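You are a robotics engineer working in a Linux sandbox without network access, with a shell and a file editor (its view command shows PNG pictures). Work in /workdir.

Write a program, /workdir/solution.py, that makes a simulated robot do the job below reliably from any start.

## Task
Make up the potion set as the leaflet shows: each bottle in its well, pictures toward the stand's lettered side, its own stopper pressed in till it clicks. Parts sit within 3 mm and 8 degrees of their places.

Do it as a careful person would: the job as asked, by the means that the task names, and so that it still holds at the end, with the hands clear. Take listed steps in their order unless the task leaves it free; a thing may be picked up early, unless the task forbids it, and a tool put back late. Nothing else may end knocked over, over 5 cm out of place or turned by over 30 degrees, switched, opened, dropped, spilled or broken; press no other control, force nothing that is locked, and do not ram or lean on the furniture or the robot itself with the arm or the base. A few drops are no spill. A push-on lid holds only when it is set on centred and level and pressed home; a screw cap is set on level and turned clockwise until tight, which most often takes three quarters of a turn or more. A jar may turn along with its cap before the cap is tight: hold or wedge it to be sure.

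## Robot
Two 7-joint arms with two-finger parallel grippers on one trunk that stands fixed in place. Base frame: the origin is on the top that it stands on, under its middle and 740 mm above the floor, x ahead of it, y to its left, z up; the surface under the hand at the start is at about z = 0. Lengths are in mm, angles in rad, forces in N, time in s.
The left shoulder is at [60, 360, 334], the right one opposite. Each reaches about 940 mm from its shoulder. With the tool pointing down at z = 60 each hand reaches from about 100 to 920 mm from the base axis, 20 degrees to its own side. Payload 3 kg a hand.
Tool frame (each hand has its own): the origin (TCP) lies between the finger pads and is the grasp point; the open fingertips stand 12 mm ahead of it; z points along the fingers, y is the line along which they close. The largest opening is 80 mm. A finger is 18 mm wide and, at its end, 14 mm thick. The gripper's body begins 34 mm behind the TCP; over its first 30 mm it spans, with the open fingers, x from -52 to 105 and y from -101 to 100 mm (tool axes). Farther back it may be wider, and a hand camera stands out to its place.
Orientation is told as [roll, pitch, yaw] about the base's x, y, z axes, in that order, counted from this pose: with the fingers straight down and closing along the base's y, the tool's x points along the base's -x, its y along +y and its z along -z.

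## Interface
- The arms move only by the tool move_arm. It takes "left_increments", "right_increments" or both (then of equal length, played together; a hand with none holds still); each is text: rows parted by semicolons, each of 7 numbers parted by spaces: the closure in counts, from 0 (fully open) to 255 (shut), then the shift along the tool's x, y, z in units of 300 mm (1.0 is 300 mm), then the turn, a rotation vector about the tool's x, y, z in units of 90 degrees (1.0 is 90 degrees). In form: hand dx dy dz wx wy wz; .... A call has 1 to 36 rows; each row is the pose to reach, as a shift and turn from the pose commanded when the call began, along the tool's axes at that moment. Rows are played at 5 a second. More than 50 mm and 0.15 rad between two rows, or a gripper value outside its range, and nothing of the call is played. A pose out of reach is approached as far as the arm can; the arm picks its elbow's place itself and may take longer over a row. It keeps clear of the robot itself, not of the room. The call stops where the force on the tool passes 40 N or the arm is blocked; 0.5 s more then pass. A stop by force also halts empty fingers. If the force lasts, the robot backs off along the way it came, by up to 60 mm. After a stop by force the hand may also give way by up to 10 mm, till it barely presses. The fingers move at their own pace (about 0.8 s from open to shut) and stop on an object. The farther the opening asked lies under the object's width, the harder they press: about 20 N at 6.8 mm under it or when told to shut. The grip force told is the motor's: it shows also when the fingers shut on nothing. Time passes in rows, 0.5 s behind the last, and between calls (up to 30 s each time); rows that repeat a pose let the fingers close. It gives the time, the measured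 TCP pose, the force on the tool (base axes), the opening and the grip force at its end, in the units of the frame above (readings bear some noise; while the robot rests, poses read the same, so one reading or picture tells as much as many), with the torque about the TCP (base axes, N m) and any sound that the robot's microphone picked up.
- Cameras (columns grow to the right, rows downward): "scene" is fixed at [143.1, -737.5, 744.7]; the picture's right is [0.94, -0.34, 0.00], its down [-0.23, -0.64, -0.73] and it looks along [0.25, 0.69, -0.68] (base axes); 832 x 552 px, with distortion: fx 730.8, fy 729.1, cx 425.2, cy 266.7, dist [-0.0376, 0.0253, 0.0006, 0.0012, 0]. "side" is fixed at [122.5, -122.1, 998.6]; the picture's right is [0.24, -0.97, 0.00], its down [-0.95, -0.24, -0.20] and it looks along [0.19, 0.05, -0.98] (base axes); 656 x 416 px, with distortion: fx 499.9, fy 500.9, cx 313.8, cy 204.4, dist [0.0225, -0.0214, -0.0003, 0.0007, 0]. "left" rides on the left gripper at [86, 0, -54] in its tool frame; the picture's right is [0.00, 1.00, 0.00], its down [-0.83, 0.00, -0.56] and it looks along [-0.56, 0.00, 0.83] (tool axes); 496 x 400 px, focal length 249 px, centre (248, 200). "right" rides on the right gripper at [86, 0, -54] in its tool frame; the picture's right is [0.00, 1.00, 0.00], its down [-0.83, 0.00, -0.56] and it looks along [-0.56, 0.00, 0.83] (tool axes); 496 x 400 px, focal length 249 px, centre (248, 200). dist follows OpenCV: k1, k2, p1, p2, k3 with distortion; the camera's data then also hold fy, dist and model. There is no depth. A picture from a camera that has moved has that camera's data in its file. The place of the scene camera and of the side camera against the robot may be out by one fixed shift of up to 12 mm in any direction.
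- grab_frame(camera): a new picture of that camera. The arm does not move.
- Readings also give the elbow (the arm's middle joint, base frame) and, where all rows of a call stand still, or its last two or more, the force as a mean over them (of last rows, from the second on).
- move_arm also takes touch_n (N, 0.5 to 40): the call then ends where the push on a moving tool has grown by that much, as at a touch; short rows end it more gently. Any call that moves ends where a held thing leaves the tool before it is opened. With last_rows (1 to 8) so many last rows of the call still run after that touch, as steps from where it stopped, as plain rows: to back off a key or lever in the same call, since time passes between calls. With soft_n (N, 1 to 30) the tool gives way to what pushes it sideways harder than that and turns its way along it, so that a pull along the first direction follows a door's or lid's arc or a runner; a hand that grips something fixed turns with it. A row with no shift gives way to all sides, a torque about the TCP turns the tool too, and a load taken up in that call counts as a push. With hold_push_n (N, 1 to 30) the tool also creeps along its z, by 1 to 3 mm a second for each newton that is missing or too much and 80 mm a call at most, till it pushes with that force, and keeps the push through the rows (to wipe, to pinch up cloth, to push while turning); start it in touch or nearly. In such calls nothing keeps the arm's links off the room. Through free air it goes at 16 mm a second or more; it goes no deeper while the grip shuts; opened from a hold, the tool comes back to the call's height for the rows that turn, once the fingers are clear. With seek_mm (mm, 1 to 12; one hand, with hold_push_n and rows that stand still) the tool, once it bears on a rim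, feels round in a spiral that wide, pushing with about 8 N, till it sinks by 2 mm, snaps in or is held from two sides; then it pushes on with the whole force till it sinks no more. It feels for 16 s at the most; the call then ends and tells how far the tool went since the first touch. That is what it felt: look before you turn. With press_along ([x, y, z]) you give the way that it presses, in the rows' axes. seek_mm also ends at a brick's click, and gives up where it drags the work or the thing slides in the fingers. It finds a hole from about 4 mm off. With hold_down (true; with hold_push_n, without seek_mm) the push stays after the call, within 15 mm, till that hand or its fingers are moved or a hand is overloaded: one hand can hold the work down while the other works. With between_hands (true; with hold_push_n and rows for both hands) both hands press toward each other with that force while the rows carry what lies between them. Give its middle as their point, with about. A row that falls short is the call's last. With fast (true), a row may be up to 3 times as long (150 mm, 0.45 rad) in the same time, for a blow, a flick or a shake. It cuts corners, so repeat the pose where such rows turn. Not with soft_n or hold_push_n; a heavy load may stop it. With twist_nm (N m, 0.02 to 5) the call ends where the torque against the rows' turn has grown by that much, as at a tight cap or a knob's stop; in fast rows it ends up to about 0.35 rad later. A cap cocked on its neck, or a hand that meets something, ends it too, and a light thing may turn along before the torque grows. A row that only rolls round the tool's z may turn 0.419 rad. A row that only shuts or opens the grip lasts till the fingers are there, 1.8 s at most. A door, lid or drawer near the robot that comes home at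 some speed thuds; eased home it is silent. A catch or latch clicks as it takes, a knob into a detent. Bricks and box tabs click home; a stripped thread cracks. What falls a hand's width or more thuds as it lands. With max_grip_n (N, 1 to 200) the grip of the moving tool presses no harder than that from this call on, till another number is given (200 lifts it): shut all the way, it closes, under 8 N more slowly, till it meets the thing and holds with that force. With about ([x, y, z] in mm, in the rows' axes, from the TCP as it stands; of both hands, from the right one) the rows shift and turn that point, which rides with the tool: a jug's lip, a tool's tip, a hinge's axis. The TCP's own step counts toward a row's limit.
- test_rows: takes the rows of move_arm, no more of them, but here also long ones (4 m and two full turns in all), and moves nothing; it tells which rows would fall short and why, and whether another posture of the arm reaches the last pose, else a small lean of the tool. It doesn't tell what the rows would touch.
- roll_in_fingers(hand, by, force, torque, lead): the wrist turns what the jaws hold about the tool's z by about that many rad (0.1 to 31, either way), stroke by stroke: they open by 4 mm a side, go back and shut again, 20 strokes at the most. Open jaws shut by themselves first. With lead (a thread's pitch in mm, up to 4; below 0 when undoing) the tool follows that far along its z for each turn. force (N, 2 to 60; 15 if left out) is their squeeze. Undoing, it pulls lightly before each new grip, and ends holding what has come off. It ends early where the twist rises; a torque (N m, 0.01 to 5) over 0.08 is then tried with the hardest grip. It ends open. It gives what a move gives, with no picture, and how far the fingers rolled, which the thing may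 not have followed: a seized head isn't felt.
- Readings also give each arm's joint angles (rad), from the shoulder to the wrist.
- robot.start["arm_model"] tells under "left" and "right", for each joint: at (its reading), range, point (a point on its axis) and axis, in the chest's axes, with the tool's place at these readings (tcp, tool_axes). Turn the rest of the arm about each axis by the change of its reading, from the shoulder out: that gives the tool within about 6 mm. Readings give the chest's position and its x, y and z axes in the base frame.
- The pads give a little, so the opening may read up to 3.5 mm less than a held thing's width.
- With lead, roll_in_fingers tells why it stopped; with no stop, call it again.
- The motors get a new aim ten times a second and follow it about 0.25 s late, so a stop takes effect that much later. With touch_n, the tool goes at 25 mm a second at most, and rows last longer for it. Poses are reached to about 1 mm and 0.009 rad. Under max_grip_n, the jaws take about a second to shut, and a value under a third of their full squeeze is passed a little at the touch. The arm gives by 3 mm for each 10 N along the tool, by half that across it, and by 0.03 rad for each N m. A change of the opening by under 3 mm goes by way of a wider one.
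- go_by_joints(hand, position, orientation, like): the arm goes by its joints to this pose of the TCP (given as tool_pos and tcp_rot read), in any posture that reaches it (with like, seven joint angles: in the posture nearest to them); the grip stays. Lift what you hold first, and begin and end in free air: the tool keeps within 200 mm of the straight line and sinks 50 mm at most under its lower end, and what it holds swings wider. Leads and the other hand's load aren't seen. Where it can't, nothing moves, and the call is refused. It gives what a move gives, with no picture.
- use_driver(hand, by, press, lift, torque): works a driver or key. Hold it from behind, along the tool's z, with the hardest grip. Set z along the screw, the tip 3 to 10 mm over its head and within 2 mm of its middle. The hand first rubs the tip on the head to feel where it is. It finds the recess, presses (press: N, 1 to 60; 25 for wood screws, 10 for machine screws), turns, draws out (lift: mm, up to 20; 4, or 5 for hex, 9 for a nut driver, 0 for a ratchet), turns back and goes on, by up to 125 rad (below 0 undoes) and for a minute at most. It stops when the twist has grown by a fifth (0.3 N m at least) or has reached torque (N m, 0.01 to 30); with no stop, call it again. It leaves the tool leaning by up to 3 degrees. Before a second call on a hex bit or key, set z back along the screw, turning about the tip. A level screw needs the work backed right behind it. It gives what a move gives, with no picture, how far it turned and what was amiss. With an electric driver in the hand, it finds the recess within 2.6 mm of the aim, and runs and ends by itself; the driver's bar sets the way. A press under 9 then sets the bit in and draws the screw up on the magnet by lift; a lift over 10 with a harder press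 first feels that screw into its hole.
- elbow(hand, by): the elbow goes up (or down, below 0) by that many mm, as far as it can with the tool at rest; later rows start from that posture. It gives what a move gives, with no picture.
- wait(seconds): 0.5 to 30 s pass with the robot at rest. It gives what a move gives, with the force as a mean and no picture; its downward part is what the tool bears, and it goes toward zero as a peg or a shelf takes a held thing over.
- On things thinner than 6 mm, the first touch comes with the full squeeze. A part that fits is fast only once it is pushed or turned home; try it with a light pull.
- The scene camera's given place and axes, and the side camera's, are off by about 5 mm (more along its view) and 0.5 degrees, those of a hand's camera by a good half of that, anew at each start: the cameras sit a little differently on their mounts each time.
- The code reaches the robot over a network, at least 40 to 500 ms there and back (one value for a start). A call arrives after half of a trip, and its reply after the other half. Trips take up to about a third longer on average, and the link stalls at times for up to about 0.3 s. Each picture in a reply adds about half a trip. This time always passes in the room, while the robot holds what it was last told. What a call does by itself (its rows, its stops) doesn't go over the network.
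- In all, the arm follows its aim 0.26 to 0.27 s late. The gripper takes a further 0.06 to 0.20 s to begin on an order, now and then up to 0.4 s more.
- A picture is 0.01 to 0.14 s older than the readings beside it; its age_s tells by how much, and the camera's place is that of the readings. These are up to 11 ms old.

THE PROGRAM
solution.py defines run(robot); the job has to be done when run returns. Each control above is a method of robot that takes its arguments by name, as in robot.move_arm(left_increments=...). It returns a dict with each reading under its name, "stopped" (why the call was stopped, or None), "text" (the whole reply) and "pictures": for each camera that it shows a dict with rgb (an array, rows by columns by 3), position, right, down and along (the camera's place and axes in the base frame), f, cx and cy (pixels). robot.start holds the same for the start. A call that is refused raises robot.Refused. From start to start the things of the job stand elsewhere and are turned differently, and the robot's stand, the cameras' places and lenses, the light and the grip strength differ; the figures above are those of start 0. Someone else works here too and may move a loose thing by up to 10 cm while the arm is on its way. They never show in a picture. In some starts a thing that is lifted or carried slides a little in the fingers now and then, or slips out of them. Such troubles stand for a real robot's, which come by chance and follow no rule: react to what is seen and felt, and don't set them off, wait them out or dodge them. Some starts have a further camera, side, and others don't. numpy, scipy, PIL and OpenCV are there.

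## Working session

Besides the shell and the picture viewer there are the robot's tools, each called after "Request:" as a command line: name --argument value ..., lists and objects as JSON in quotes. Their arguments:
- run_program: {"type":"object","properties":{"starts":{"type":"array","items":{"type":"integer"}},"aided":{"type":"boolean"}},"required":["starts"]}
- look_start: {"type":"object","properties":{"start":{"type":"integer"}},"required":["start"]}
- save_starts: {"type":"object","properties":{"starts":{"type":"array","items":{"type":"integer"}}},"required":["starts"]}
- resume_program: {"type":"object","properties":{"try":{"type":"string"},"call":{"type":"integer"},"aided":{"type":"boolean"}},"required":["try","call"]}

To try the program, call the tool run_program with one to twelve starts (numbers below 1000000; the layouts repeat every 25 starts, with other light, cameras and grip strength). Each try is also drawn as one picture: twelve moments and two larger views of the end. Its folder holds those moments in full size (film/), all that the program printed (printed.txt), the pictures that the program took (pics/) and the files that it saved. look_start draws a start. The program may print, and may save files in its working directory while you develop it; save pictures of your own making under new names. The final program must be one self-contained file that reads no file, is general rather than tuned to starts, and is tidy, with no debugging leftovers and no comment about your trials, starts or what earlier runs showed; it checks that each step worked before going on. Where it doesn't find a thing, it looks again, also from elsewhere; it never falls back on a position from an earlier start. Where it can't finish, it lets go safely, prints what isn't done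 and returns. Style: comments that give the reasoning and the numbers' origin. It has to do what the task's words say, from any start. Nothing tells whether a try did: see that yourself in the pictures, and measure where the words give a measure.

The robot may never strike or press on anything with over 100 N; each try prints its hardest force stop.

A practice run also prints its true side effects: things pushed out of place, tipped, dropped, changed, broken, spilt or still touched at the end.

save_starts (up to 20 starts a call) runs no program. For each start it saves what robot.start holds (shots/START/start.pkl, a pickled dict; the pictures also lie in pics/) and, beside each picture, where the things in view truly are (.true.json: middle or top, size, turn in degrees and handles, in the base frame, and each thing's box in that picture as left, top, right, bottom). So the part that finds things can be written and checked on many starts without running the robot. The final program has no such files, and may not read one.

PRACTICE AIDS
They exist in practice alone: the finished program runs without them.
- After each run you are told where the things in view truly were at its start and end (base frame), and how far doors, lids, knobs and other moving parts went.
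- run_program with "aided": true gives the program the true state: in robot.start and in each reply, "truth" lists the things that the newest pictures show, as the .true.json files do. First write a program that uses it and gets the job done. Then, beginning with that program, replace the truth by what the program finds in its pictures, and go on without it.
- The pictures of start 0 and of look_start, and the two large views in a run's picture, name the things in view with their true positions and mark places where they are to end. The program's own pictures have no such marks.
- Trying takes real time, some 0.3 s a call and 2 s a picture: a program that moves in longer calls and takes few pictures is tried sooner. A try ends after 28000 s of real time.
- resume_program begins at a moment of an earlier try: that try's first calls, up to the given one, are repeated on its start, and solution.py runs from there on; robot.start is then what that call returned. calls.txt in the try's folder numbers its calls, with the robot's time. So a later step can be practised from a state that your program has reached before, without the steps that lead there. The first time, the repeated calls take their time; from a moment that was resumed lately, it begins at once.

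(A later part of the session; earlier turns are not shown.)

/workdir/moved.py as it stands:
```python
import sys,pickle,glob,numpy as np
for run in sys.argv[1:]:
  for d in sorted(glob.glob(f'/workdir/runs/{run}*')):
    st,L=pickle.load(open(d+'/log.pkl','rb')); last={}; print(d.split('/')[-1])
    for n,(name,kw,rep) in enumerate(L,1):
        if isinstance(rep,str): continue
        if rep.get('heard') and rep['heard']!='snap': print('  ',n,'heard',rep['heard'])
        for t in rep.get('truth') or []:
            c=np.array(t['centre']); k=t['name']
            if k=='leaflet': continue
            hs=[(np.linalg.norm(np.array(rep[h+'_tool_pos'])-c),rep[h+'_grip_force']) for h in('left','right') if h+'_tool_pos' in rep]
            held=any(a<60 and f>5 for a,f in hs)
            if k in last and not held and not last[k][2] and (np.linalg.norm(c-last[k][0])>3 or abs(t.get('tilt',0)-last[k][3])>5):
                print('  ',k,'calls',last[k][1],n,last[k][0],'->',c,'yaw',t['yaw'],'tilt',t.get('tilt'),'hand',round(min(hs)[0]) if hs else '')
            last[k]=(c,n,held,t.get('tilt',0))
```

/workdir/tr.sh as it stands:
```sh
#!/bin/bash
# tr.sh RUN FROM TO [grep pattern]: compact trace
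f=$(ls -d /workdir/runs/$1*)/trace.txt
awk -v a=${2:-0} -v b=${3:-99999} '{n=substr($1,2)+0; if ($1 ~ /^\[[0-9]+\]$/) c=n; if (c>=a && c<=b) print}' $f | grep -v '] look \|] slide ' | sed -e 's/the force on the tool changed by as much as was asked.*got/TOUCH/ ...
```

Request:
run_program --starts '[4,5,6,7,8,10]' --aided true

```text
start 4: the program ran to its end; ended at 462 s after 312 calls; force stops 0; side effects: none; picture: runs/023_start4/film.png
truly, at the start (base frame, mm): potion stand middle [421.0, -220.0, 10.0], turned 72.0 degrees; round potion bottle middle [255.0, 43.0, 35.0], turned -102.0 degrees; square potion bottle middle [458.0, 125.0, 35.0], turned -101.0 degrees; six-sided potion bottle middle [348.0, 161.0, 35.0], turned 137.0 degrees; oval potion bottle middle [433.0, 37.0, 35.0], turned -84.0 degrees; toadstool stopper middle [188.0, -198.0, 20.0], turned -111.0 degrees; pumpkin stopper middle [158.0, 39.0, 21.0], turned -101.0 degrees; crystal stopper middle [301.0, -39.0, 25.0], turned -19.0 degrees; eyeball stopper middle [317.0, -103.0, 20.0], turned -151.0 degrees; ghost shade middle [396.0, 253.0, 48.0], turned -100.0 degrees; leaflet middle [668.0, -61.0, 133.0], turned -89.0 degrees; leaflet middle [645.0, 383.0, 133.0], turned -90.0 degrees; witch hat middle [281.0, 268.0, 23.0], turned -90.0 degrees; night light base middle [361.0, 383.0, 15.0], turned -90.0 degrees
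truly, at the end (base frame, mm): potion stand middle [423.0, -220.0, 10.0], turned 72.0 degrees; round potion bottle middle [414.0, -246.0, 39.0], turned 72.0 degrees; square potion bottle middle [450.0, -140.0, 39.0], turned 72.0 degrees; six-sided potion bottle middle [397.0, -300.0, 39.0], turned 71.0 degrees; oval potion bottle middle [432.0, -194.0, 39.0], turned 72.0 degrees; toadstool stopper middle [414.0, -246.0, 85.0], turned -91.0 degrees; pumpkin stopper middle [450.0, -140.0, 86.0], turned -43.0 degrees; crystal stopper middle [397.0, -300.0, 90.0], turned -20.0 degrees; eyeball stopper middle [432.0, -194.0, 85.0], turned -139.0 degrees
The potion set is made up.
calls 312 real 562 s

start 5: the program ran to its end; ended at 1098 s after 627 calls; force stops 0; side effects: none; picture: runs/023_start5/film.png
truly, at the start (base frame, mm): potion stand middle [281.0, -100.0, 10.0], turned -72.0 degrees; round potion bottle middle [173.0, -80.0, 35.0], turned -2.0 degrees; square potion bottle middle [366.0, 85.0, 35.0], turned -1.0 degrees; six-sided potion bottle middle [133.0, -150.0, 35.0], turned -171.0 degrees; oval potion bottle middle [286.0, -355.0, 35.0], turned -154.0 degrees; toadstool stopper middle [389.0, -47.0, 20.0], turned -71.0 degrees; pumpkin stopper middle [318.0, 124.0, 21.0], turned 179.0 degrees; crystal stopper middle [382.0, -135.0, 25.0], turned 62.0 degrees; eyeball stopper middle [158.0, 32.0, 20.0], turned -51.0 degrees; leaflet middle [613.0, -162.0, 133.0], turned -85.0 degrees; leaflet middle [595.0, 383.0, 133.0], turned -90.0 degrees
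truly, at the end (base frame, mm): potion stand middle [281.0, -101.0, 10.0], turned -71.0 degrees; round potion bottle middle [271.0, -74.0, 39.0], turned -72.0 degrees; square potion bottle middle [307.0, -180.0, 39.0], turned -71.0 degrees; six-sided potion bottle middle [253.0, -22.0, 39.0], turned -71.0 degrees; oval potion bottle middle [290.0, -128.0, 39.0], turned -72.0 degrees; toadstool stopper middle [271.0, -74.0, 85.0], turned -83.0 degrees; pumpkin stopper middle [307.0, -180.0, 86.0], turned -177.0 degrees; crystal stopper middle [253.0, -22.0, 90.0], turned 80.0 degrees; eyeball stopper middle [290.0, -128.0, 85.0], turned -63.0 degrees
Setback: the stand is not where it was.
Setback: the stand is not where it was.
Setback: the oval bottle slipped from the fingers.
Setback: the square bottle does not go in.
The potion set is made up.
calls 627 real 1169 s

start 6: the program ran to its end; ended at 466 s after 291 calls; force stops 0; side effects: none; picture: runs/023_start6/film.png
truly, at the start (base frame, mm): potion stand middle [362.0, -190.0, 10.0], turned -106.0 degrees; round potion bottle middle [341.0, 91.0, 35.0], turned 9.0 degrees; square potion bottle middle [326.0, -7.0, 35.0], turned -29.0 degrees; six-sided potion bottle middle [155.0, -161.0, 35.0], turned -12.0 degrees; oval potion bottle middle [191.0, -245.0, 35.0], turned -92.0 degrees; toadstool stopper middle [88.0, -208.0, 20.0], turned 91.0 degrees; pumpkin stopper middle [266.0, -329.0, 21.0], turned 154.0 degrees; crystal stopper middle [251.0, 21.0, 25.0], turned -122.0 degrees; eyeball stopper middle [391.0, 24.0, 20.0], turned -157.0 degrees; leaflet middle [633.0, -202.0, 133.0], turned -88.0 degrees; ghost shade middle [396.0, 203.0, 48.0], turned -100.0 degrees
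truly, at the end (base frame, mm): potion stand middle [362.0, -190.0, 10.0], turned -107.0 degrees; round potion bottle middle [370.0, -164.0, 39.0], turned -106.0 degrees; square potion bottle middle [339.0, -271.0, 39.0], turned -107.0 degrees; six-sided potion bottle middle [387.0, -110.0, 39.0], turned -107.0 degrees; oval potion bottle middle [355.0, -217.0, 39.0], turned -107.0 degrees; toadstool stopper middle [370.0, -164.0, 85.0], turned 15.0 degrees; pumpkin stopper middle [339.0, -271.0, 86.0], turned 152.0 degrees; crystal stopper middle [387.0, -110.0, 90.0], turned -137.0 degrees; eyeball stopper middle [355.0, -217.0, 85.0], turned -160.0 degrees
The potion set is made up.
calls 291 real 583 s

start 7: the program ran to its end; ended at 496 s after 311 calls; force stops 0; side effects: none; picture: runs/023_start7/film.png
truly, at the start (base frame, mm): potion stand middle [287.0, -55.0, 10.0], turned -85.0 degrees; round potion bottle middle [459.0, 190.0, 35.0], turned -30.0 degrees; square potion bottle middle [167.0, 23.0, 35.0], turned 138.0 degrees; six-sided potion bottle middle [116.0, 122.0, 35.0], turned 4.0 degrees; oval potion bottle middle [147.0, -248.0, 35.0], turned -101.0 degrees; toadstool stopper middle [362.0, -22.0, 20.0], turned 123.0 degrees; pumpkin stopper middle [358.0, 188.0, 21.0], turned -149.0 degrees; crystal stopper middle [146.0, -107.0, 25.0], turned -150.0 degrees; eyeball stopper middle [101.0, -60.0, 20.0], turned 108.0 degrees; leaflet middle [566.0, -148.0, 133.0], turned -84.0 degrees; ghost shade middle [346.0, 303.0, 48.0], turned -100.0 degrees; leaflet middle [595.0, 433.0, 133.0], turned -90.0 degrees
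truly, at the end (base frame, mm): potion stand middle [286.0, -54.0, 10.0], turned -86.0 degrees; round potion bottle middle [284.0, -26.0, 39.0], turned -86.0 degrees; square potion bottle middle [293.0, -138.0, 39.0], turned -85.0 degrees; six-sided potion bottle middle [279.0, 30.0, 39.0], turned -86.0 degrees; oval potion bottle middle [288.0, -82.0, 39.0], turned -85.0 degrees; toadstool stopper middle [284.0, -26.0, 85.0], turned 67.0 degrees; pumpkin stopper middle [293.0, -138.0, 86.0], turned -159.0 degrees; crystal stopper middle [279.0, 30.0, 90.0], turned -146.0 degrees; eyeball stopper middle [288.0, -82.0, 85.0], turned 98.0 degrees
The potion set is made up.
calls 311 real 590 s

start 8: the program ran to its end; ended at 588 s after 295 calls; force stops 0; side effects: none; picture: runs/023_start8/film.png
truly, at the start (base frame, mm): potion stand middle [368.0, -163.0, 10.0], turned -89.0 degrees; round potion bottle middle [438.0, -179.0, 35.0], turned -16.0 degrees; square potion bottle middle [322.0, 75.0, 35.0], turned -33.0 degrees; six-sided potion bottle middle [442.0, -294.0, 35.0], turned -157.0 degrees; oval potion bottle middle [247.0, 4.0, 35.0], turned 42.0 degrees; toadstool stopper middle [260.0, -176.0, 20.0], turned -142.0 degrees; pumpkin stopper middle [462.0, -68.0, 21.0], turned -31.0 degrees; crystal stopper middle [176.0, -200.0, 25.0], turned -37.0 degrees; eyeball stopper middle [415.0, -1.0, 20.0], turned 98.0 degrees; leaflet middle [645.0, 283.0, 133.0], turned -90.0 degrees; ghost shade middle [396.0, 153.0, 48.0], turned -100.0 degrees; leaflet middle [616.0, -164.0, 133.0], turned -96.0 degrees; night light base middle [361.0, 283.0, 15.0], turned -90.0 degrees; witch hat middle [281.0, 168.0, 23.0], turned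 -90.0 degrees
truly, at the end (base frame, mm): potion stand middle [368.0, -162.0, 10.0], turned -88.0 degrees; round potion bottle middle [368.0, -133.0, 39.0], turned -89.0 degrees; square potion bottle middle [371.0, -245.0, 39.0], turned -88.0 degrees; six-sided potion bottle middle [366.0, -78.0, 39.0], turned -88.0 degrees; oval potion bottle middle [370.0, -189.0, 39.0], turned -88.0 degrees; toadstool stopper middle [368.0, -133.0, 85.0], turned -141.0 degrees; pumpkin stopper middle [371.0, -245.0, 86.0], turned -58.0 degrees; crystal stopper middle [366.0, -78.0, 90.0], turned -28.0 degrees; eyeball stopper middle [370.0, -189.0, 85.0], turned 26.0 degrees
The potion set is made up.
calls 295 real 678 s

start 10: the program ran to its end; ended at 945 s after 562 calls; force stops 0; side effects: none; picture: runs/023_start10/film.png
truly, at the start (base frame, mm): potion stand middle [368.0, -98.0, 10.0], turned -89.0 degrees; round potion bottle middle [92.0, -46.0, 35.0], turned -14.0 degrees; square potion bottle middle [214.0, -76.0, 35.0], turned -136.0 degrees; six-sided potion bottle middle [103.0, -213.0, 35.0], turned -18.0 degrees; oval potion bottle middle [287.0, 94.0, 35.0], turned 138.0 degrees; toadstool stopper middle [278.0, -85.0, 20.0], turned -1.0 degrees; pumpkin stopper middle [461.0, -129.0, 21.0], turned -78.0 degrees; crystal stopper middle [197.0, -178.0, 25.0], turned 0.0 degrees; eyeball stopper middle [406.0, -277.0, 20.0], turned 56.0 degrees; leaflet middle [601.0, -244.0, 133.0], turned -91.0 degrees; leaflet middle [645.0, 333.0, 133.0], turned -90.0 degrees; ghost shade middle [396.0, 203.0, 48.0], turned -100.0 degrees
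truly, at the end (base frame, mm): potion stand middle [371.0, -97.0, 10.0], turned -89.0 degrees; round potion bottle middle [371.0, -70.0, 39.0], turned -89.0 degrees; square potion bottle middle [373.0, -181.0, 39.0], turned -89.0 degrees; six-sided potion bottle middle [369.0, -14.0, 39.0], turned -89.0 degrees; oval potion bottle middle [372.0, -126.0, 39.0], turned -89.0 degrees; toadstool stopper middle [371.0, -70.0, 85.0], turned 31.0 degrees; pumpkin stopper middle [373.0, -181.0, 86.0], turned 42.0 degrees; crystal stopper middle [369.0, -14.0, 90.0], turned 2.0 degrees; eyeball stopper middle [372.0, -126.0, 85.0], turned 57.0 degrees
Setback: the crystal stopper does not go in.
The potion set is made up.
calls 562 real 997 s
```

```bash
cd /workdir; W=170 ./tr.sh 023_start5 1 9999 'bring|approach|SETB|fit_stand' | awk '!/fit_stand/ || ++c<22'; python3 moved.py 023_start5 | head -30
```

```text
[56] fit_stand 7 views [ 281.07 -100.24 0. ] yaw -71.6 tilt 0.0 agree 767 of 863
[74] fit_stand 7 views [ 281. -100.52 0. ] yaw -71.5 tilt 0.0 agree 712 of 715
[74] == bring six-sided bottle {'aside': False}
[83] approach six-sided bottle left cost 1.8 final True width 32 height 41 lean -20 goal [254.36 -20.86 4. ] yaw -71.5 tilt 0.0
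[96] fit_stand 1 views [ 280.87 -100.9 0. ] yaw -71.4 tilt 0.0 agree 116 of 120
[98] fit_stand 1 views [ 281.06 -100.99 0. ] yaw -71.5 tilt 0.0 agree 111 of 114
[100] fit_stand 1 views [ 280.66 -101.22 0. ] yaw -71.4 tilt 0.0 agree 107 of 111
[109] == bring round bottle {'aside': False}
[112] approach round bottle left cost 2.4 final True width 32 height 41 lean 0 goal [271.75 -74.68 4. ] yaw -71.4 tilt 0.0
[125] fit_stand 1 views [ 281.29 -101.22 0. ] yaw -71.5 tilt 0.0 agree 6 of 15
[127] fit_stand 1 views [ 280.66 -101.22 0. ] yaw -71.4 tilt 0.0 agree 0 of 14
[127] SETBACK the stand is not where it was
[174] fit_stand 8 views [ 280.87 -100.77 0. ] yaw -71.4 tilt 0.0 agree 511 of 591
[174] == bring round bottle {'aside': False}
[191] approach round bottle left cost 2.5 final True width 32 height 41 lean 0 goal [271.95 -74.23 4. ] yaw -71.4 tilt 0.0
[204] fit_stand 1 views [ 280.82 -100.76 0. ] yaw -71.4 tilt 0.0 agree 59 of 60
[206] fit_stand 1 views [ 281. -100.77 0. ] yaw -71.5 tilt 0.0 agree 57 of 60
[208] fit_stand 1 views [ 280.72 -100.85 0. ] yaw -71.4 tilt 0.0 agree 44 of 48
[219] == bring oval bottle {'aside': False}
[222] approach oval bottle left cost 2.2 final True width 25 height 41 lean 0 goal [ 289.65 -127.39 4. ] yaw -71.4 tilt 0.0
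[235] fit_stand 1 views [ 281.99 -102.39 0. ] yaw -72.0 tilt 0.0 agree 7 of 25
[237] fit_stand 1 views [ 282. -102.6 0. ] yaw -72.8 tilt 0.0 agree 8 of 20
[243] fit_stand 1 views [281.34 -94.32 0. ] yaw -69.9 tilt 0.0 agree 6 of 20
[245] fit_stand 1 views [282.29 -96.6 0. ] yaw -71.4 tilt 0.0 agree 4 of 17
[245] SETBACK the stand is not where it was
[292] fit_stand 8 views [281.03 -95.69 0. ] yaw -69.8 tilt 0.0 agree 445 of 477
[292] == bring oval bottle {'aside': False}
[301] approach oval bottle left cost 2.6 final True width 25 height 41 lean 0 goal [ 290.72 -121.96 4. ] yaw -69.8 tilt 0.0
[313] SETBACK the oval bottle slipped from the fingers
[352] fit_stand 8 views [281. -95.82 0. ] yaw -69.8 tilt 0.0 agree 406 of 429
[352] == bring oval bottle {'aside': False}
[365] approach oval bottle left cost 2.4 final True width 25 height 41 lean -10 goal [ 290.68 -122.09 4. ] yaw -69.8 tilt 0.0
[380] fit_stand 1 views [280.95 -95.57 0. ] yaw -69.8 tilt 0.0 agree 59 of 59
[382] fit_stand 1 views [281.26 -95.63 0. ] yaw -69.8 tilt 0.0 agree 56 of 57
[384] fit_stand 1 views [281.11 -95.47 0. ] yaw -69.8 tilt 0.0 agree 55 of 56
[397] == bring square bottle {'aside': False}
[400] approach square bottle left cost 1.8 final True width 30 height 41 lean -20 goal [ 310.07 -174.32 4. ] yaw -69.8 tilt 0.0
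[413] fit_stand 1 views [281.75 -95.53 0. ] yaw -69.8 tilt 0.0 agree 16 of 22
[436] SETBACK the square bottle does not go in
[487] == bring square bottle {'aside': False}
[496] approach square bottle left cost 1.9 final True width 30 height 41 lean 10 goal [ 307.7 -179.85 4. ] yaw -70.9 tilt 0.0
[522] == bring crystal stopper {'aside': False}
[525] approach crystal stopper left cost 3.6 final True width 21 height 14 lean -10 goal [250.81 -21.7 65. ] yaw -10.3 tilt 0.0
[546] == bring toadstool stopper {'aside': False}
[553] approach toadstool stopper left cost 1.5 final True width 26 height 30 lean -10 goal [271.04 -75.12 65. ] yaw -11.6 tilt 0.0
[574] == bring eyeball stopper {'aside': False}
[577] approach eyeball stopper left cost 3.8 final True width 23 height 28.4 lean 10 goal [ 289.38 -127.29 65. ] yaw -11.4 tilt 0.0
[598] == bring pumpkin stopper {'aside': False}
[601] approach pumpkin stopper left cost 1.8 final True width 25 height 26 lean -20 goal [ 307.59 -180.21 65. ] yaw 4.1 tilt 0.0
023_start5
   round potion bottle calls 239 240 [273. -74.  39.] -> [272. -67.  39.] yaw -72.0 tilt 0 hand 64
   six-sided potion bottle calls 239 240 [254. -21.  39.] -> [253. -14.  39.] yaw -71.0 tilt 0 hand 120
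   round potion bottle calls 241 242 [272. -67.  39.] -> [272. -66.  51.] yaw -71.0 tilt 3 hand 66
   six-sided potion bottle calls 241 242 [253. -14.  39.] -> [252. -14.  49.] yaw -70.0 tilt 3 hand 121
   potion stand calls 243 244 [281. -94.  23.] -> [282. -95.  10.] yaw -70.0 tilt 0 hand 68
   round potion bottle calls 243 244 [271. -66.  50.] -> [272. -70.  39.] yaw -71.0 tilt 0 hand 66
   six-sided potion bottle calls 243 244 [251. -14.  47.] -> [252. -17.  39.] yaw -70.0 tilt 0 hand 119
   potion stand calls 427 428 [280. -97.  10.] -> [ 281. -100.   10.] yaw -70.0 tilt 0 hand 106
   round potion bottle calls 427 428 [270. -71.  39.] -> [271. -74.  39.] yaw -71.0 tilt 0 hand 116
   six-sided potion bottle calls 427 428 [251. -18.  39.] -> [253. -21.  39.] yaw -71.0 tilt 0 hand 170
   oval potion bottle calls 427 428 [ 289. -123.   39.] -> [ 290. -126.   39.] yaw -71.0 tilt 0 hand 66
   potion stand calls 429 430 [ 281. -100.   10.] -> [ 282. -103.   10.] yaw -70.0 tilt 0 hand 104
   round potion bottle calls 429 430 [271. -74.  39.] -> [273. -77.  39.] yaw -71.0 tilt 0 hand 114
   six-sided potion bottle calls 429 430 [253. -21.  39.] -> [254. -24.  39.] yaw -71.0 tilt 0 hand 169
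   oval potion bottle calls 429 430 [ 290. -126.   39.] -> [ 292. -130.   39.] yaw -71.0 tilt 0 hand 63
   potion stand calls 431 432 [ 282. -103.   10.] -> [281. -99.  10.] yaw -70.0 tilt 0 hand 113
   round potion bottle calls 431 432 [273. -77.  39.] -> [271. -73.  39.] yaw -71.0 tilt 0 hand 124
   six-sided potion bottle calls 431 432 [254. -24.  39.] -> [253. -20.  39.] yaw -71.0 tilt 0 hand 178
   oval potion bottle calls 431 432 [ 292. -130.   39.] -> [ 290. -125.   39.] yaw -71.0 tilt 0 hand 74
   round potion bottle calls 433 434 [271. -73.  39.] -> [272. -76.  39.] yaw -72.0 tilt 0 hand 117
   six-sided potion bottle calls 433 434 [253. -20.  39.] -> [254. -23.  39.] yaw -71.0 tilt 0 hand 171
   oval potion bottle calls 433 434 [ 290. -125.   39.] -> [ 290. -129.   39.] yaw -72.0 tilt 0 hand 66
```

```bash
cd /workdir; W=170 ./tr.sh 023_start10 1 9999 'bring|approach|SETB'; python3 moved.py 023_start10 | head
```

```text
[74] == bring pumpkin stopper {'aside': True}
[77] approach pumpkin stopper left cost 5.1 final False width 25 height 26 lean -10 goal [450. 90. 0.] yaw 150.0 tilt 0.0
[104] == bring six-sided bottle {'aside': False}
[128] approach six-sided bottle left cost 2.3 final False width 32 height 41 lean -20 goal [370. 100. 0.] yaw -60.0 tilt 0.0
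[157] == bring six-sided bottle {'aside': False}
[168] approach six-sided bottle left cost 1.3 final True width 32 height 41 lean 10 goal [367.09 -12.95 4. ] yaw -89.3 tilt 0.0
[194] == bring round bottle {'aside': False}
[225] approach round bottle left cost 5.2 final True width 32 height 41 lean 30 goal [367.96 -69.05 4. ] yaw -89.2 tilt 0.0
[251] == bring oval bottle {'aside': False}
[260] approach oval bottle right cost 2.9 final True width 25 height 41 lean 20 goal [ 368.54 -124.92 4. ] yaw -89.3 tilt 0.0
[288] == bring square bottle {'aside': False}
[301] approach square bottle left cost 1.9 final True width 30 height 41 lean 10 goal [ 370.12 -179.55 4. ] yaw -89.3 tilt 0.0
[327] == bring crystal stopper {'aside': False}
[330] approach crystal stopper left cost 2.7 final True width 21 height 14 lean 0 goal [366.8 -11.45 65. ] yaw 31.6 tilt 0.0
[400] SETBACK the crystal stopper does not go in
[447] == bring crystal stopper {'aside': False}
[464] approach crystal stopper left cost 2.7 final True width 21 height 14 lean 0 goal [368.36 -10.49 65. ] yaw -28.4 tilt 0.0
[485] == bring toadstool stopper {'aside': False}
[488] approach toadstool stopper left cost 2.0 final True width 26 height 30 lean 10 goal [369.31 -66.88 65. ] yaw 31.4 tilt 0.0
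[509] == bring eyeball stopper {'aside': False}
[512] approach eyeball stopper left cost 1.3 final True width 23 height 28.4 lean 10 goal [ 370.07 -124.88 65. ] yaw 0.9 tilt 0.0
[533] == bring pumpkin stopper {'aside': False}
[536] approach pumpkin stopper left cost 1.9 final True width 25 height 26 lean -10 goal [ 371.78 -179.96 65. ] yaw -28.8 tilt 0.0
023_start10
```

```bash
cd /workdir && wc -l src/*.py && ls runs | tail -20 && cat build.sh
```

```text
   186 src/a_shapes.py
   263 src/b_view.py
   326 src/c_parts.py
    91 src/d_room.py
   258 src/e_arm.py
   167 src/f_plan.py
   158 src/g_table.py
   121 src/g_zchoose.py
   475 src/h_job.py
  2045 total
016_start3
017_start16
017_start18
017_start21
017_start23
017_start9
018_start23
019_start23
020_start16
020_start18
020_start23
021_start23
022_start18
022_start23
023_start10
023_start4
023_start5
023_start6
023_start7
023_start8
#!/bin/bash
cd /workdir; cat src/[a-z]_*.py > solution.py; [ "$1" = final ] || cat wrap.py >> solution.py; python3 -c "import ast;ast.parse(open('solution.py').read())" && wc -l solution.py
```

```bash
cd /workdir && cat src/h_job.py
```

```text
# ------------------------------------------------------------------- the job

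# Camera places (x, y, z) and pitches that together show all the table within reach, each bit at least twice.
SURVEY = {'left': [(300, 270, 380, 0), (300, 70, 380, 0), (260, 30, 340, 0.6), (260, 230, 340, 0.6)],
          'right': [(300, -330, 380, 0), (300, -130, 380, 0), (260, -100, 340, 0.6), (260, -300, 340, 0.6)]}
TOUCH = 4.0  # well above the force reading's noise of 0.6 N
MOVES_A_PART = 8  # a fallen bottle in a tight place takes four
ARM_STIFFNESS = 2.6  # N for each mm that the tool is pushed up


class Astray(Setback):
    """Only the part at hand has moved, so a look round its last place will do."""


class Stuck(Setback):
    """The hand can't get at the part as things stand."""


def apart_from(views, point):
    """A cost for each direction from the point that favours sides it has not been seen from, and steep views."""
    taken = [unit(view.pose[:3, 3] - point) for view in views]
    return lambda ways: sum(12 * np.exp(-(length(ways - way) / 0.6) ** 2) for way in taken) + 5 * (1 - ways[:, 2])


class Job:
    def __init__(self, robot):
        self.arms = [Arm(robot, 'left'), Arm(robot, 'right')]
        self.arm = self.arms[1]  # the one at work; the other is parked
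        self.table = Table()
        self.lost = True         # whether the table needs a survey
        self.load = None         # the part in the hand
        self.held = None         # its pose in the tool frame
        self.origin = None       # where it was taken from
        self.failures = []       # arms and tool poses that did not work for the part at hand
        self.put_aside = set()   # the parts that were moved to make room
        self.free = set()        # those that the set will not shut in, as of the last survey

    # ---- getting about

    def other(self, arm):
        return self.arms[arm is self.arms[0]]

    def obstacles(self, arm, things=None):
        things = self.table.things() if things is None else things
        return np.vstack([POST, arm.base(), self.other(arm).parked_body(), things])

    def check(self, stop):
        """A move must have run to its end, with the part still in the hand."""
        kind = self.load
        if kind and self.arm.opening < 10:
            self.load = None
            raise Setback(f'the {kind.name} slipped from the fingers')
        if stop:
            raise Setback(f'the {self.arm.side} arm stopped: {stop}')

    def travel(self, goal, then=()):
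        """Go to the goal by a clear way, if the arm can also reach the poses after it.  Gives whether it went."""
        arm = self.arm
        load = None if self.load is None else apply(self.held, self.load.skin)
        beyond = 0  # ways that got there, but not on from there
        for way in routes(arm, arm.pose, goal, max(arm.opening, arm.order), self.obstacles(arm), load):
            rows = thinned(way, 36 - len(then))
            reached = arm.reached(rows + list(then))
            if reached < len(rows) + len(then):
                beyond += reached >= len(rows) - 2
                if beyond > 1:
                    break
                continue
            # The robot places the elbow row by row, so the very rows are checked too, one call's worth at a time.
            for first in range(0, len(way), 36):
                batch = way[first:first + 36]
                if arm.reached(batch) < len(batch):
                    break
                self.check(arm.play(batch))
            else:
                return arm.is_at(goal)
            if first:  # the other ways begin where the arm no longer is
                break
        return False

    def untwist(self):
        """Going by the joints swings the hand about, so it begins at the hub or above the leaflets."""
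        arm = self.arm
        if self.travel(arm.hub) or self.travel(raised(arm.pose, max(0, 320 - arm.pose[2, 3]))):
            arm.swing(arm.hub)

    def park(self):
        arm = self.arm
        if not arm.is_at(arm.park):
            self.untwist()
            if arm.is_at(arm.hub):
                arm.swing(arm.park)
        if not (arm.is_at(arm.park) or self.travel(arm.park)):
            raise Setback(f'the {arm.side} arm has no way out')

    def use(self, arm):
        """Make this arm the one at work, in a posture that leaves its joints room.  The hands are empty."""
        if arm is not self.arm:
            self.park()
            self.arm = arm
            arm.swing(arm.hub)
        elif arm.twisted:
            self.untwist()

    def look_at(self, point, wish, arms=None, distances=(190, 250)):
        """Take a picture of a point; wish gives a cost for each direction from the point to the camera."""
        poses = viewpoints(point, distances)
        eyes = (poses @ HAND_CAMERA)[:, :3, 3] - point
        options = []
        for arm in arms or self.arms:
            turning = np.abs([arm.fold(pose)[3] for pose in poses] - arm.fold(arm.pose)[3])
            costs = (wish(unit(eyes)) + length(eyes) / 100 + 0.7 * turning + 6 * (arm is not self.arm)
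                     + 25 * hidden(poses, point) + discomfort(arm, poses, 80, self.obstacles(arm), 12))
            options += [(costs[i], arm, poses[i]) for i in np.argsort(costs)[:24:4] if np.isfinite(costs[i])]
        for _, arm, pose in sorted(options, key=lambda option: option[0]):
            self.use(arm)
            if self.travel(pose):
                return arm.look()
        raise Setback('there is no place to look from')

    # ---- finding things

    def survey(self):
        """Look over the whole table with both hands, and find everything on it."""
        table, views = self.table, []
        for arm in sorted(self.arms, key=lambda arm: arm is not self.arm):
            self.use(arm)
            arm.order, own = 80.0, []
            for *eye, pitch in SURVEY[arm.side]:
                if self.travel(tool_pose(eye, 0, pitch) @ shift(*-HAND_CAMERA[:3, 3])):
                    own.append(arm.look())
            if not arm.camera.calibrated:
                balance(arm.camera, own)
            views += own
        table.leaflets = table.leaflets or find_leaflets(views)
        if not table.take_stand(views):
            raise Setback('the stand is not to be seen')
        for arm in sorted(self.arms, key=lambda arm: arm is not self.arm):
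            if not arm.camera.calibrated:
                views += self.calibrate(arm, [view for view in views if view.camera is arm.camera])
        table.take_parts(views)
        self.free.clear()
        table.clutter = find_clutter(views, table.bodies() + [apply(table.stand, STAND_CORNERS)], table.leaflets)

    def calibrate(self, arm, views):
        """Find how the arm's camera sits on its mount, from three more pictures of the stand from different sides."""
        centre, more = apply(self.table.stand, [0, 0, STAND_TOP]), []
        for _ in range(3):
            more.append(self.look_at(centre, apart_from(more, centre), [arm], (230,)))
        arm.camera.calibrated = True
        stand, agree, visible = fit_stand(views + more, self.table.stand, (7, 4, 2, 1.5), (), arm.camera)
        if agree < 0.4 * visible:
            arm.camera.mount, arm.camera.calibrated = np.zeros(6), False
            raise Setback('the stand is not where it was')
        self.table.move_stand(stand)
        return more

    def find(self, kind):
        """Make sure of a loose part with close pictures from several sides, and follow it if it has moved."""
        table, views = self.table, []
        point = middle_of(kind, table.at[kind])
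        for _ in range(6):
            # A part that was pushed may be 100 mm away, so the first pictures are from farther off.
            views.append(self.look_at(point, apart_from(views, point), distances=(240 if len(views) < 2 else 180,)))
            if len(views) > 1:
                table.search(kind, views[-4:], point)
                point = middle_of(kind, table.at[kind]) if kind in table.at else point
                if kind in table.sure and (len(views) > 3 or tilt_of(table.at[kind]) < 0.1):
                    return
        table.at.pop(kind, None)
        raise Setback(f'the {kind.name} is not to be seen')

    def follow(self, kind, view):
        if not self.table.follow(kind, view):
            raise Astray(f'the {kind.name} is not where it was')

    def find_label(self, kind, looks, expected=False):
        """Look at a bottle from new sides until it is clear where its picture is, and turn its frame to suit.

        With expected, it is looked for first where the frame has it now.  Gives whether it was found.
        """
        table = self.table
        for look in range(looks + 1):
            turn, turns, odds = table.label(kind)
            if turn is not None:
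                table.at[kind] = table.at[kind] @ spin('z', turn)
            if turn is not None or look == looks:
                return turn is not None
            odds = odds * (1 + 20 * expected * (np.abs(wrap(turns)) < 0.3))
            sides = np.array([-(table.at[kind] @ spin('z', turn))[:3, 1] for turn in turns])
            middle = middle_of(kind, table.at[kind])
            apart = apart_from([view for view in table.shown[kind] if view.depth(middle) < 280], middle)

            def wish(ways, sides=sides, odds=odds, apart=apart):
                return -25 * ramp(ways @ sides.T, 0.25, 0.75) @ odds / odds.sum() + 0.3 * apart(ways)

            self.follow(kind, self.look_at(middle, wish))

    # ---- making room, and getting at a part

    def tightness(self, kind, table):
        """How hard it is to get the hand round a part at all, on this table."""
        grasps = grasps_of(kind)
        poses = table.at[kind] @ np.array([grasp.tool for grasp in grasps])
        opening = min(grasp.width for grasp in grasps if grasp.cost < 4) + 2 * FINGER_GAP
        return min(discomfort(arm, poses, opening, self.obstacles(arm, table.things(kind))).min() for arm in self.arms)

    def in_the_way(self, kind, stuck):
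        """A part that has to be put aside first, or None.

        That is one which the growing set would shut in or, if this part is stuck, its nearest loose neighbour.
        """
        table = self.table
        others = [other for other in table.loose() if other is not kind and other not in self.put_aside]

        def distance(other, pose):
            return length((table.at[other] - pose)[:2, 3])

        for other in others:
            if other not in self.free and min(distance(other, table.home(bottle)) for bottle in BOTTLES) < 150:
                if self.tightness(other, table.ahead(other)) > max(2.5, self.tightness(other, table) + 1):
                    return other
                self.free.add(other)
        near = [other for other in others if stuck and distance(other, table.at[kind]) < 130]
        return min(near, key=lambda other: distance(other, table.at[kind]), default=None)

    def approach(self, kind, ready):
        """Bring the open hand over the part, for the best move that can be carried through."""
        planner = Planner(kind, self.table, {arm: self.obstacles(arm, self.table.things(kind)) for arm in self.arms})
        for move in planner.choices(ready, self.arm, self.failures):
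            arm, take, give = move.arm, planner.pose @ move.grasp.tool, move.goal @ move.grasp.tool
            carry = planner.carry(move)
            if carry:
                self.use(arm)
                arm.order = move.opening
                if self.travel(raised(take, HOVER), [take, *thinned(carry, 12), give, raised(give, HOVER + 20)]):
                    return move
            self.failures += [(arm, take), (arm, give)]
        raise Stuck(f'there is no way to take the {kind.name}')

    # ---- taking

    def come_down(self, aim, heights):
        """Come down in stages, with a picture and a correction before each; aim gives the tool's goal from a picture.

        Friction puts the arm up to 1.5 mm aside as it starts to sink, so only a
        correction made on the way down holds.  Gives whether the tool touched anything.
        """
        for height in heights:
            view = self.arm.look()
            stop = self.arm.slide(raised(aim(view), height), 4, view.tool, touch_n=TOUCH)
            self.check(None)
            if stop:
                return True
        return False

    def take(self, kind, move):
        arm, table, grasp = self.arm, self.table, move.grasp

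        def aim(view):
            self.follow(kind, view)
            return table.at[kind] @ grasp.tool

        self.failures.append((arm, table.at[kind] @ grasp.tool))  # until it has worked
        if self.come_down(aim, (HOVER - 8, 15, 0)):
            raise Astray(f'the fingers met something on the way to the {kind.name}')
        view = arm.look()
        off = (inverse(aim(view)) @ view.tool)[:3, 3]
        arm.set_opening(0)
        # The pads give by about 1 mm.  A fallen part may also turn between them, which is no matter on a free spot.
        lenient = not move.final and tilt_of(table.at[kind]) > 0.5
        if arm.opening < 12 if lenient else abs(arm.opening - grasp.width + 1) > 3:
            arm.set_opening(move.opening)
            raise Astray(f'the fingers did not close on the {kind.name} as they should')
        # The pads centre the part and square it up; along them it stays where it was seen.
        self.load, self.held = kind, shift(-off[0], 0, -off[2]) @ inverse(grasp.tool)
        self.origin = replace(move, goal=table.at.pop(kind), final=False)
        table.sure.discard(kind)
        self.check(arm.rise(LIFT + (WELL_DEPTH if self.origin.goal[2, 3] > 2 else 0), 7))

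    def in_hand(self, view, grasp):
        """Measure the held part again: it can slide along the pads and swing between them.

        One picture tells distance poorly (gloss makes a bottle look up to 4 mm farther), so the
        measure is taken only where the foot has moved across the line of sight.
        """
        about = frame(origin=apply(self.held, [0, 0, grasp.height]))
        held, support = fit_part([view], self.load, self.held, (4, 0.3, 4, 0.05, 0.15, 0.05), about,
                                 (7, 4, 2, 1), held=True)
        across = np.cross(held[:3, 3] - self.held[:3, 3], unit(self.held[:3, 3] - HAND_CAMERA[:3, 3]))
        if support > 0.4 and length(across) > 1.3:
            self.held = held

    # ---- placing

    def measure_home(self, kind, view):
        """Measure the stand again, or the bottle that a stopper is for."""
        table = self.table
        carried = bodies_of(kind, view.tool @ self.held)
        if kind.is_bottle:
            if table.follow_stand([view], carried) is False:
                raise Setback('the stand is not where it was')
        else:
            under = PARTNER[kind]
            # A bottle has 0.8 mm of play in its well, and each press shifts the light stand a little.
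            pose, support = fit_part([view], SUNK[under], table.at[under], (1, 1, 1e-3, 1e-6, 1e-6, 1e-6), None,
                                     (4, 2, 1, 1), table.bodies(under) + carried)
            if support < 0.2:
                raise Setback(f'the {under.name} is not where it was')
            table.at[under] = pose
        return table.home(kind)

    def press(self):
        """Press a stopper that is in its neck until it clicks.  From 20 N on it would slide between the pads."""
        arm = self.arm
        for _ in range(8):
            if arm.clicked or arm.push > 15:
                break
            arm.rise(-2, 1)
        if arm.push > 3:
            arm.rise(arm.push / ARM_STIFFNESS, 2)
        return arm.clicked

    def insert(self, kind, move):
        """Lower the held part into its well or neck.  Gives its pose there."""
        arm, table = self.arm, self.table
        turn, goal = inverse(table.home(kind)) @ move.goal, move.goal
        depth = depth_of(kind)

        def aim(view):
            nonlocal goal
            self.in_hand(view, move.grasp)
            goal = self.measure_home(kind, view) @ turn
            return goal @ inverse(self.held)

        def short():
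            return (arm.pose @ self.held)[2, 3] - goal[2, 3]

        def sink():
            """Gives whether the part went home."""
            arm.rise(-short() - 5, 1.5, touch_n=TOUCH)
            self.check(None)
            if short() < -3.5 and not arm.clicked:
                raise Setback(f'the {kind.name} met nothing where it should sit')
            inside = short() < 0.55 * depth
            return inside if kind.is_bottle else arm.clicked or (inside and self.press())

        arm.clicked = False
        for _ in range(3):
            self.come_down(aim, depth + np.array([9, 5, 2.5]))
            if sink():
                return goal
            # It bears on the rim, so the robot feels round for the hole.
            arm.play([arm.pose] * 2, hold_push_n=10, seek_mm=3, press_along=(-arm.pose[2, :3]).tolist())
            if sink():
                return goal
            self.check(arm.rise(depth + 12 - short(), 5))
        self.failures.append((arm, goal @ move.grasp.tool))
        raise Setback(f'the {kind.name} does not go in')

    def set_down(self, kind, move):
        """Lower the held part onto the table."""
        arm = self.arm

        def aim(view):
            self.in_hand(view, move.grasp)
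            return move.goal @ inverse(self.held)

        self.come_down(aim, [6])
        arm.rise(move.goal[2, 3] - (arm.pose @ self.held)[2, 3] - 5, 1.5, touch_n=TOUCH)
        self.check(None)
        return move.goal

    def place(self, kind, move):
        arm, table = self.arm, self.table
        if not self.travel(raised(move.goal @ inverse(self.held), move.entry(kind))):
            raise Setback(f'there is no way to carry the {kind.name}')
        table.at[kind] = self.insert(kind, move) if move.final else self.set_down(kind, move)
        table.shown[kind] = []
        if move.final:
            table.seated.add(kind)
        arm.set_opening(move.opening)
        self.load = None
        self.check(arm.rise(HOVER, 10))
        if move.final and kind.is_bottle:
            self.inspect(kind)

    def inspect(self, kind):
        """Check that a bottle is down in its well with its picture to the front; if not, it counts as loose again."""
        table, view = self.table, self.arm.look()
        if not table.sits(kind, view):
            table.seated.discard(kind)
            raise Astray(f'the {kind.name} is not down in its well')
        table.follow(kind, view)
        # The stand's front may face an arm's base; the picture's place is then known from before the move only.
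        with suppress(Astray):
            self.find_label(kind, 1, expected=True)
        # 8 degrees are allowed, and the picture's direction is measured to about 2.
        if length(turn_between(table.at[kind], table.stand)) > rad(5.5):
            table.seated.discard(kind)

    # ---- the whole job

    def bring(self, kind, aside=False):
        """One move of a part: to its place if it is ready for that, else to a free spot."""
        table = self.table
        if kind not in table.sure:
            self.find(kind)
        # Where a fallen bottle's picture is shows best once it stands in the open.
        ready = not aside and (not kind.is_bottle or (tilt_of(table.at[kind]) < 0.1 and self.find_label(kind, 5)))
        move = self.approach(kind, ready)
        self.take(kind, move)
        self.place(kind, move)
        self.failures.clear()
        if kind not in table.seated:
            self.find(kind)

    def back_off(self):
        """After a setback: put back what the hand holds, and rise clear of everything."""
        with suppress(Setback):
            if self.load:
                self.place(self.load, self.origin)
        arm = self.arm
        with suppress(Setback):
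            if self.load:
                arm.rise(-arm.pose[2, 3], 4, touch_n=TOUCH)
                arm.set_opening(self.origin.opening)
                self.load = None
            arm.rise(max(0, 130 - arm.pose[2, 3]), 15)

    def seat(self, kind):
        """Get one part into its place, with whatever has to be done first."""
        table, stuck = self.table, False
        for _ in range(MOVES_A_PART):
            other = None
            try:
                if self.lost or kind not in table.at:
                    self.survey()
                self.lost = False
                if kind in table.seated or not (kind.is_bottle or PARTNER[kind] in table.seated):
                    return
                if kind not in table.at:
                    raise Setback(f'the {kind.name} is not to be seen')
                other, stuck = self.in_the_way(kind, stuck), False
                if other:
                    self.put_aside.add(other)
                self.bring(other or kind, aside=bool(other))
            except Setback as setback:
                print(f'Setback: {setback}.')
                table.sure.discard(other or kind)
                self.lost, stuck = not isinstance(setback, Astray), isinstance(setback, Stuck)
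                self.back_off()

    def work(self):
        """All parts in the leaflet's order; one that failed gets a second turn when the table is emptier."""
        for kind in 2 * KINDS:
            self.seat(kind)

    def finish(self):
        self.work()
        with suppress(Setback):
            self.park()
        undone = [kind.name for kind in KINDS if kind not in self.table.seated]
        print('Not in place: ' + ', '.join(undone) + '.' if undone else 'The potion set is made up.')


def run(robot):
    job = Job(robot)
    for arm in job.arms:  # both hands begin over the table; they first rise above everything on it
        arm.rise(max(0, 370 - arm.pose[2, 3]), 35)
    job.travel(job.arm.park)
    job.use(job.other(job.arm))
    job.finish()
```

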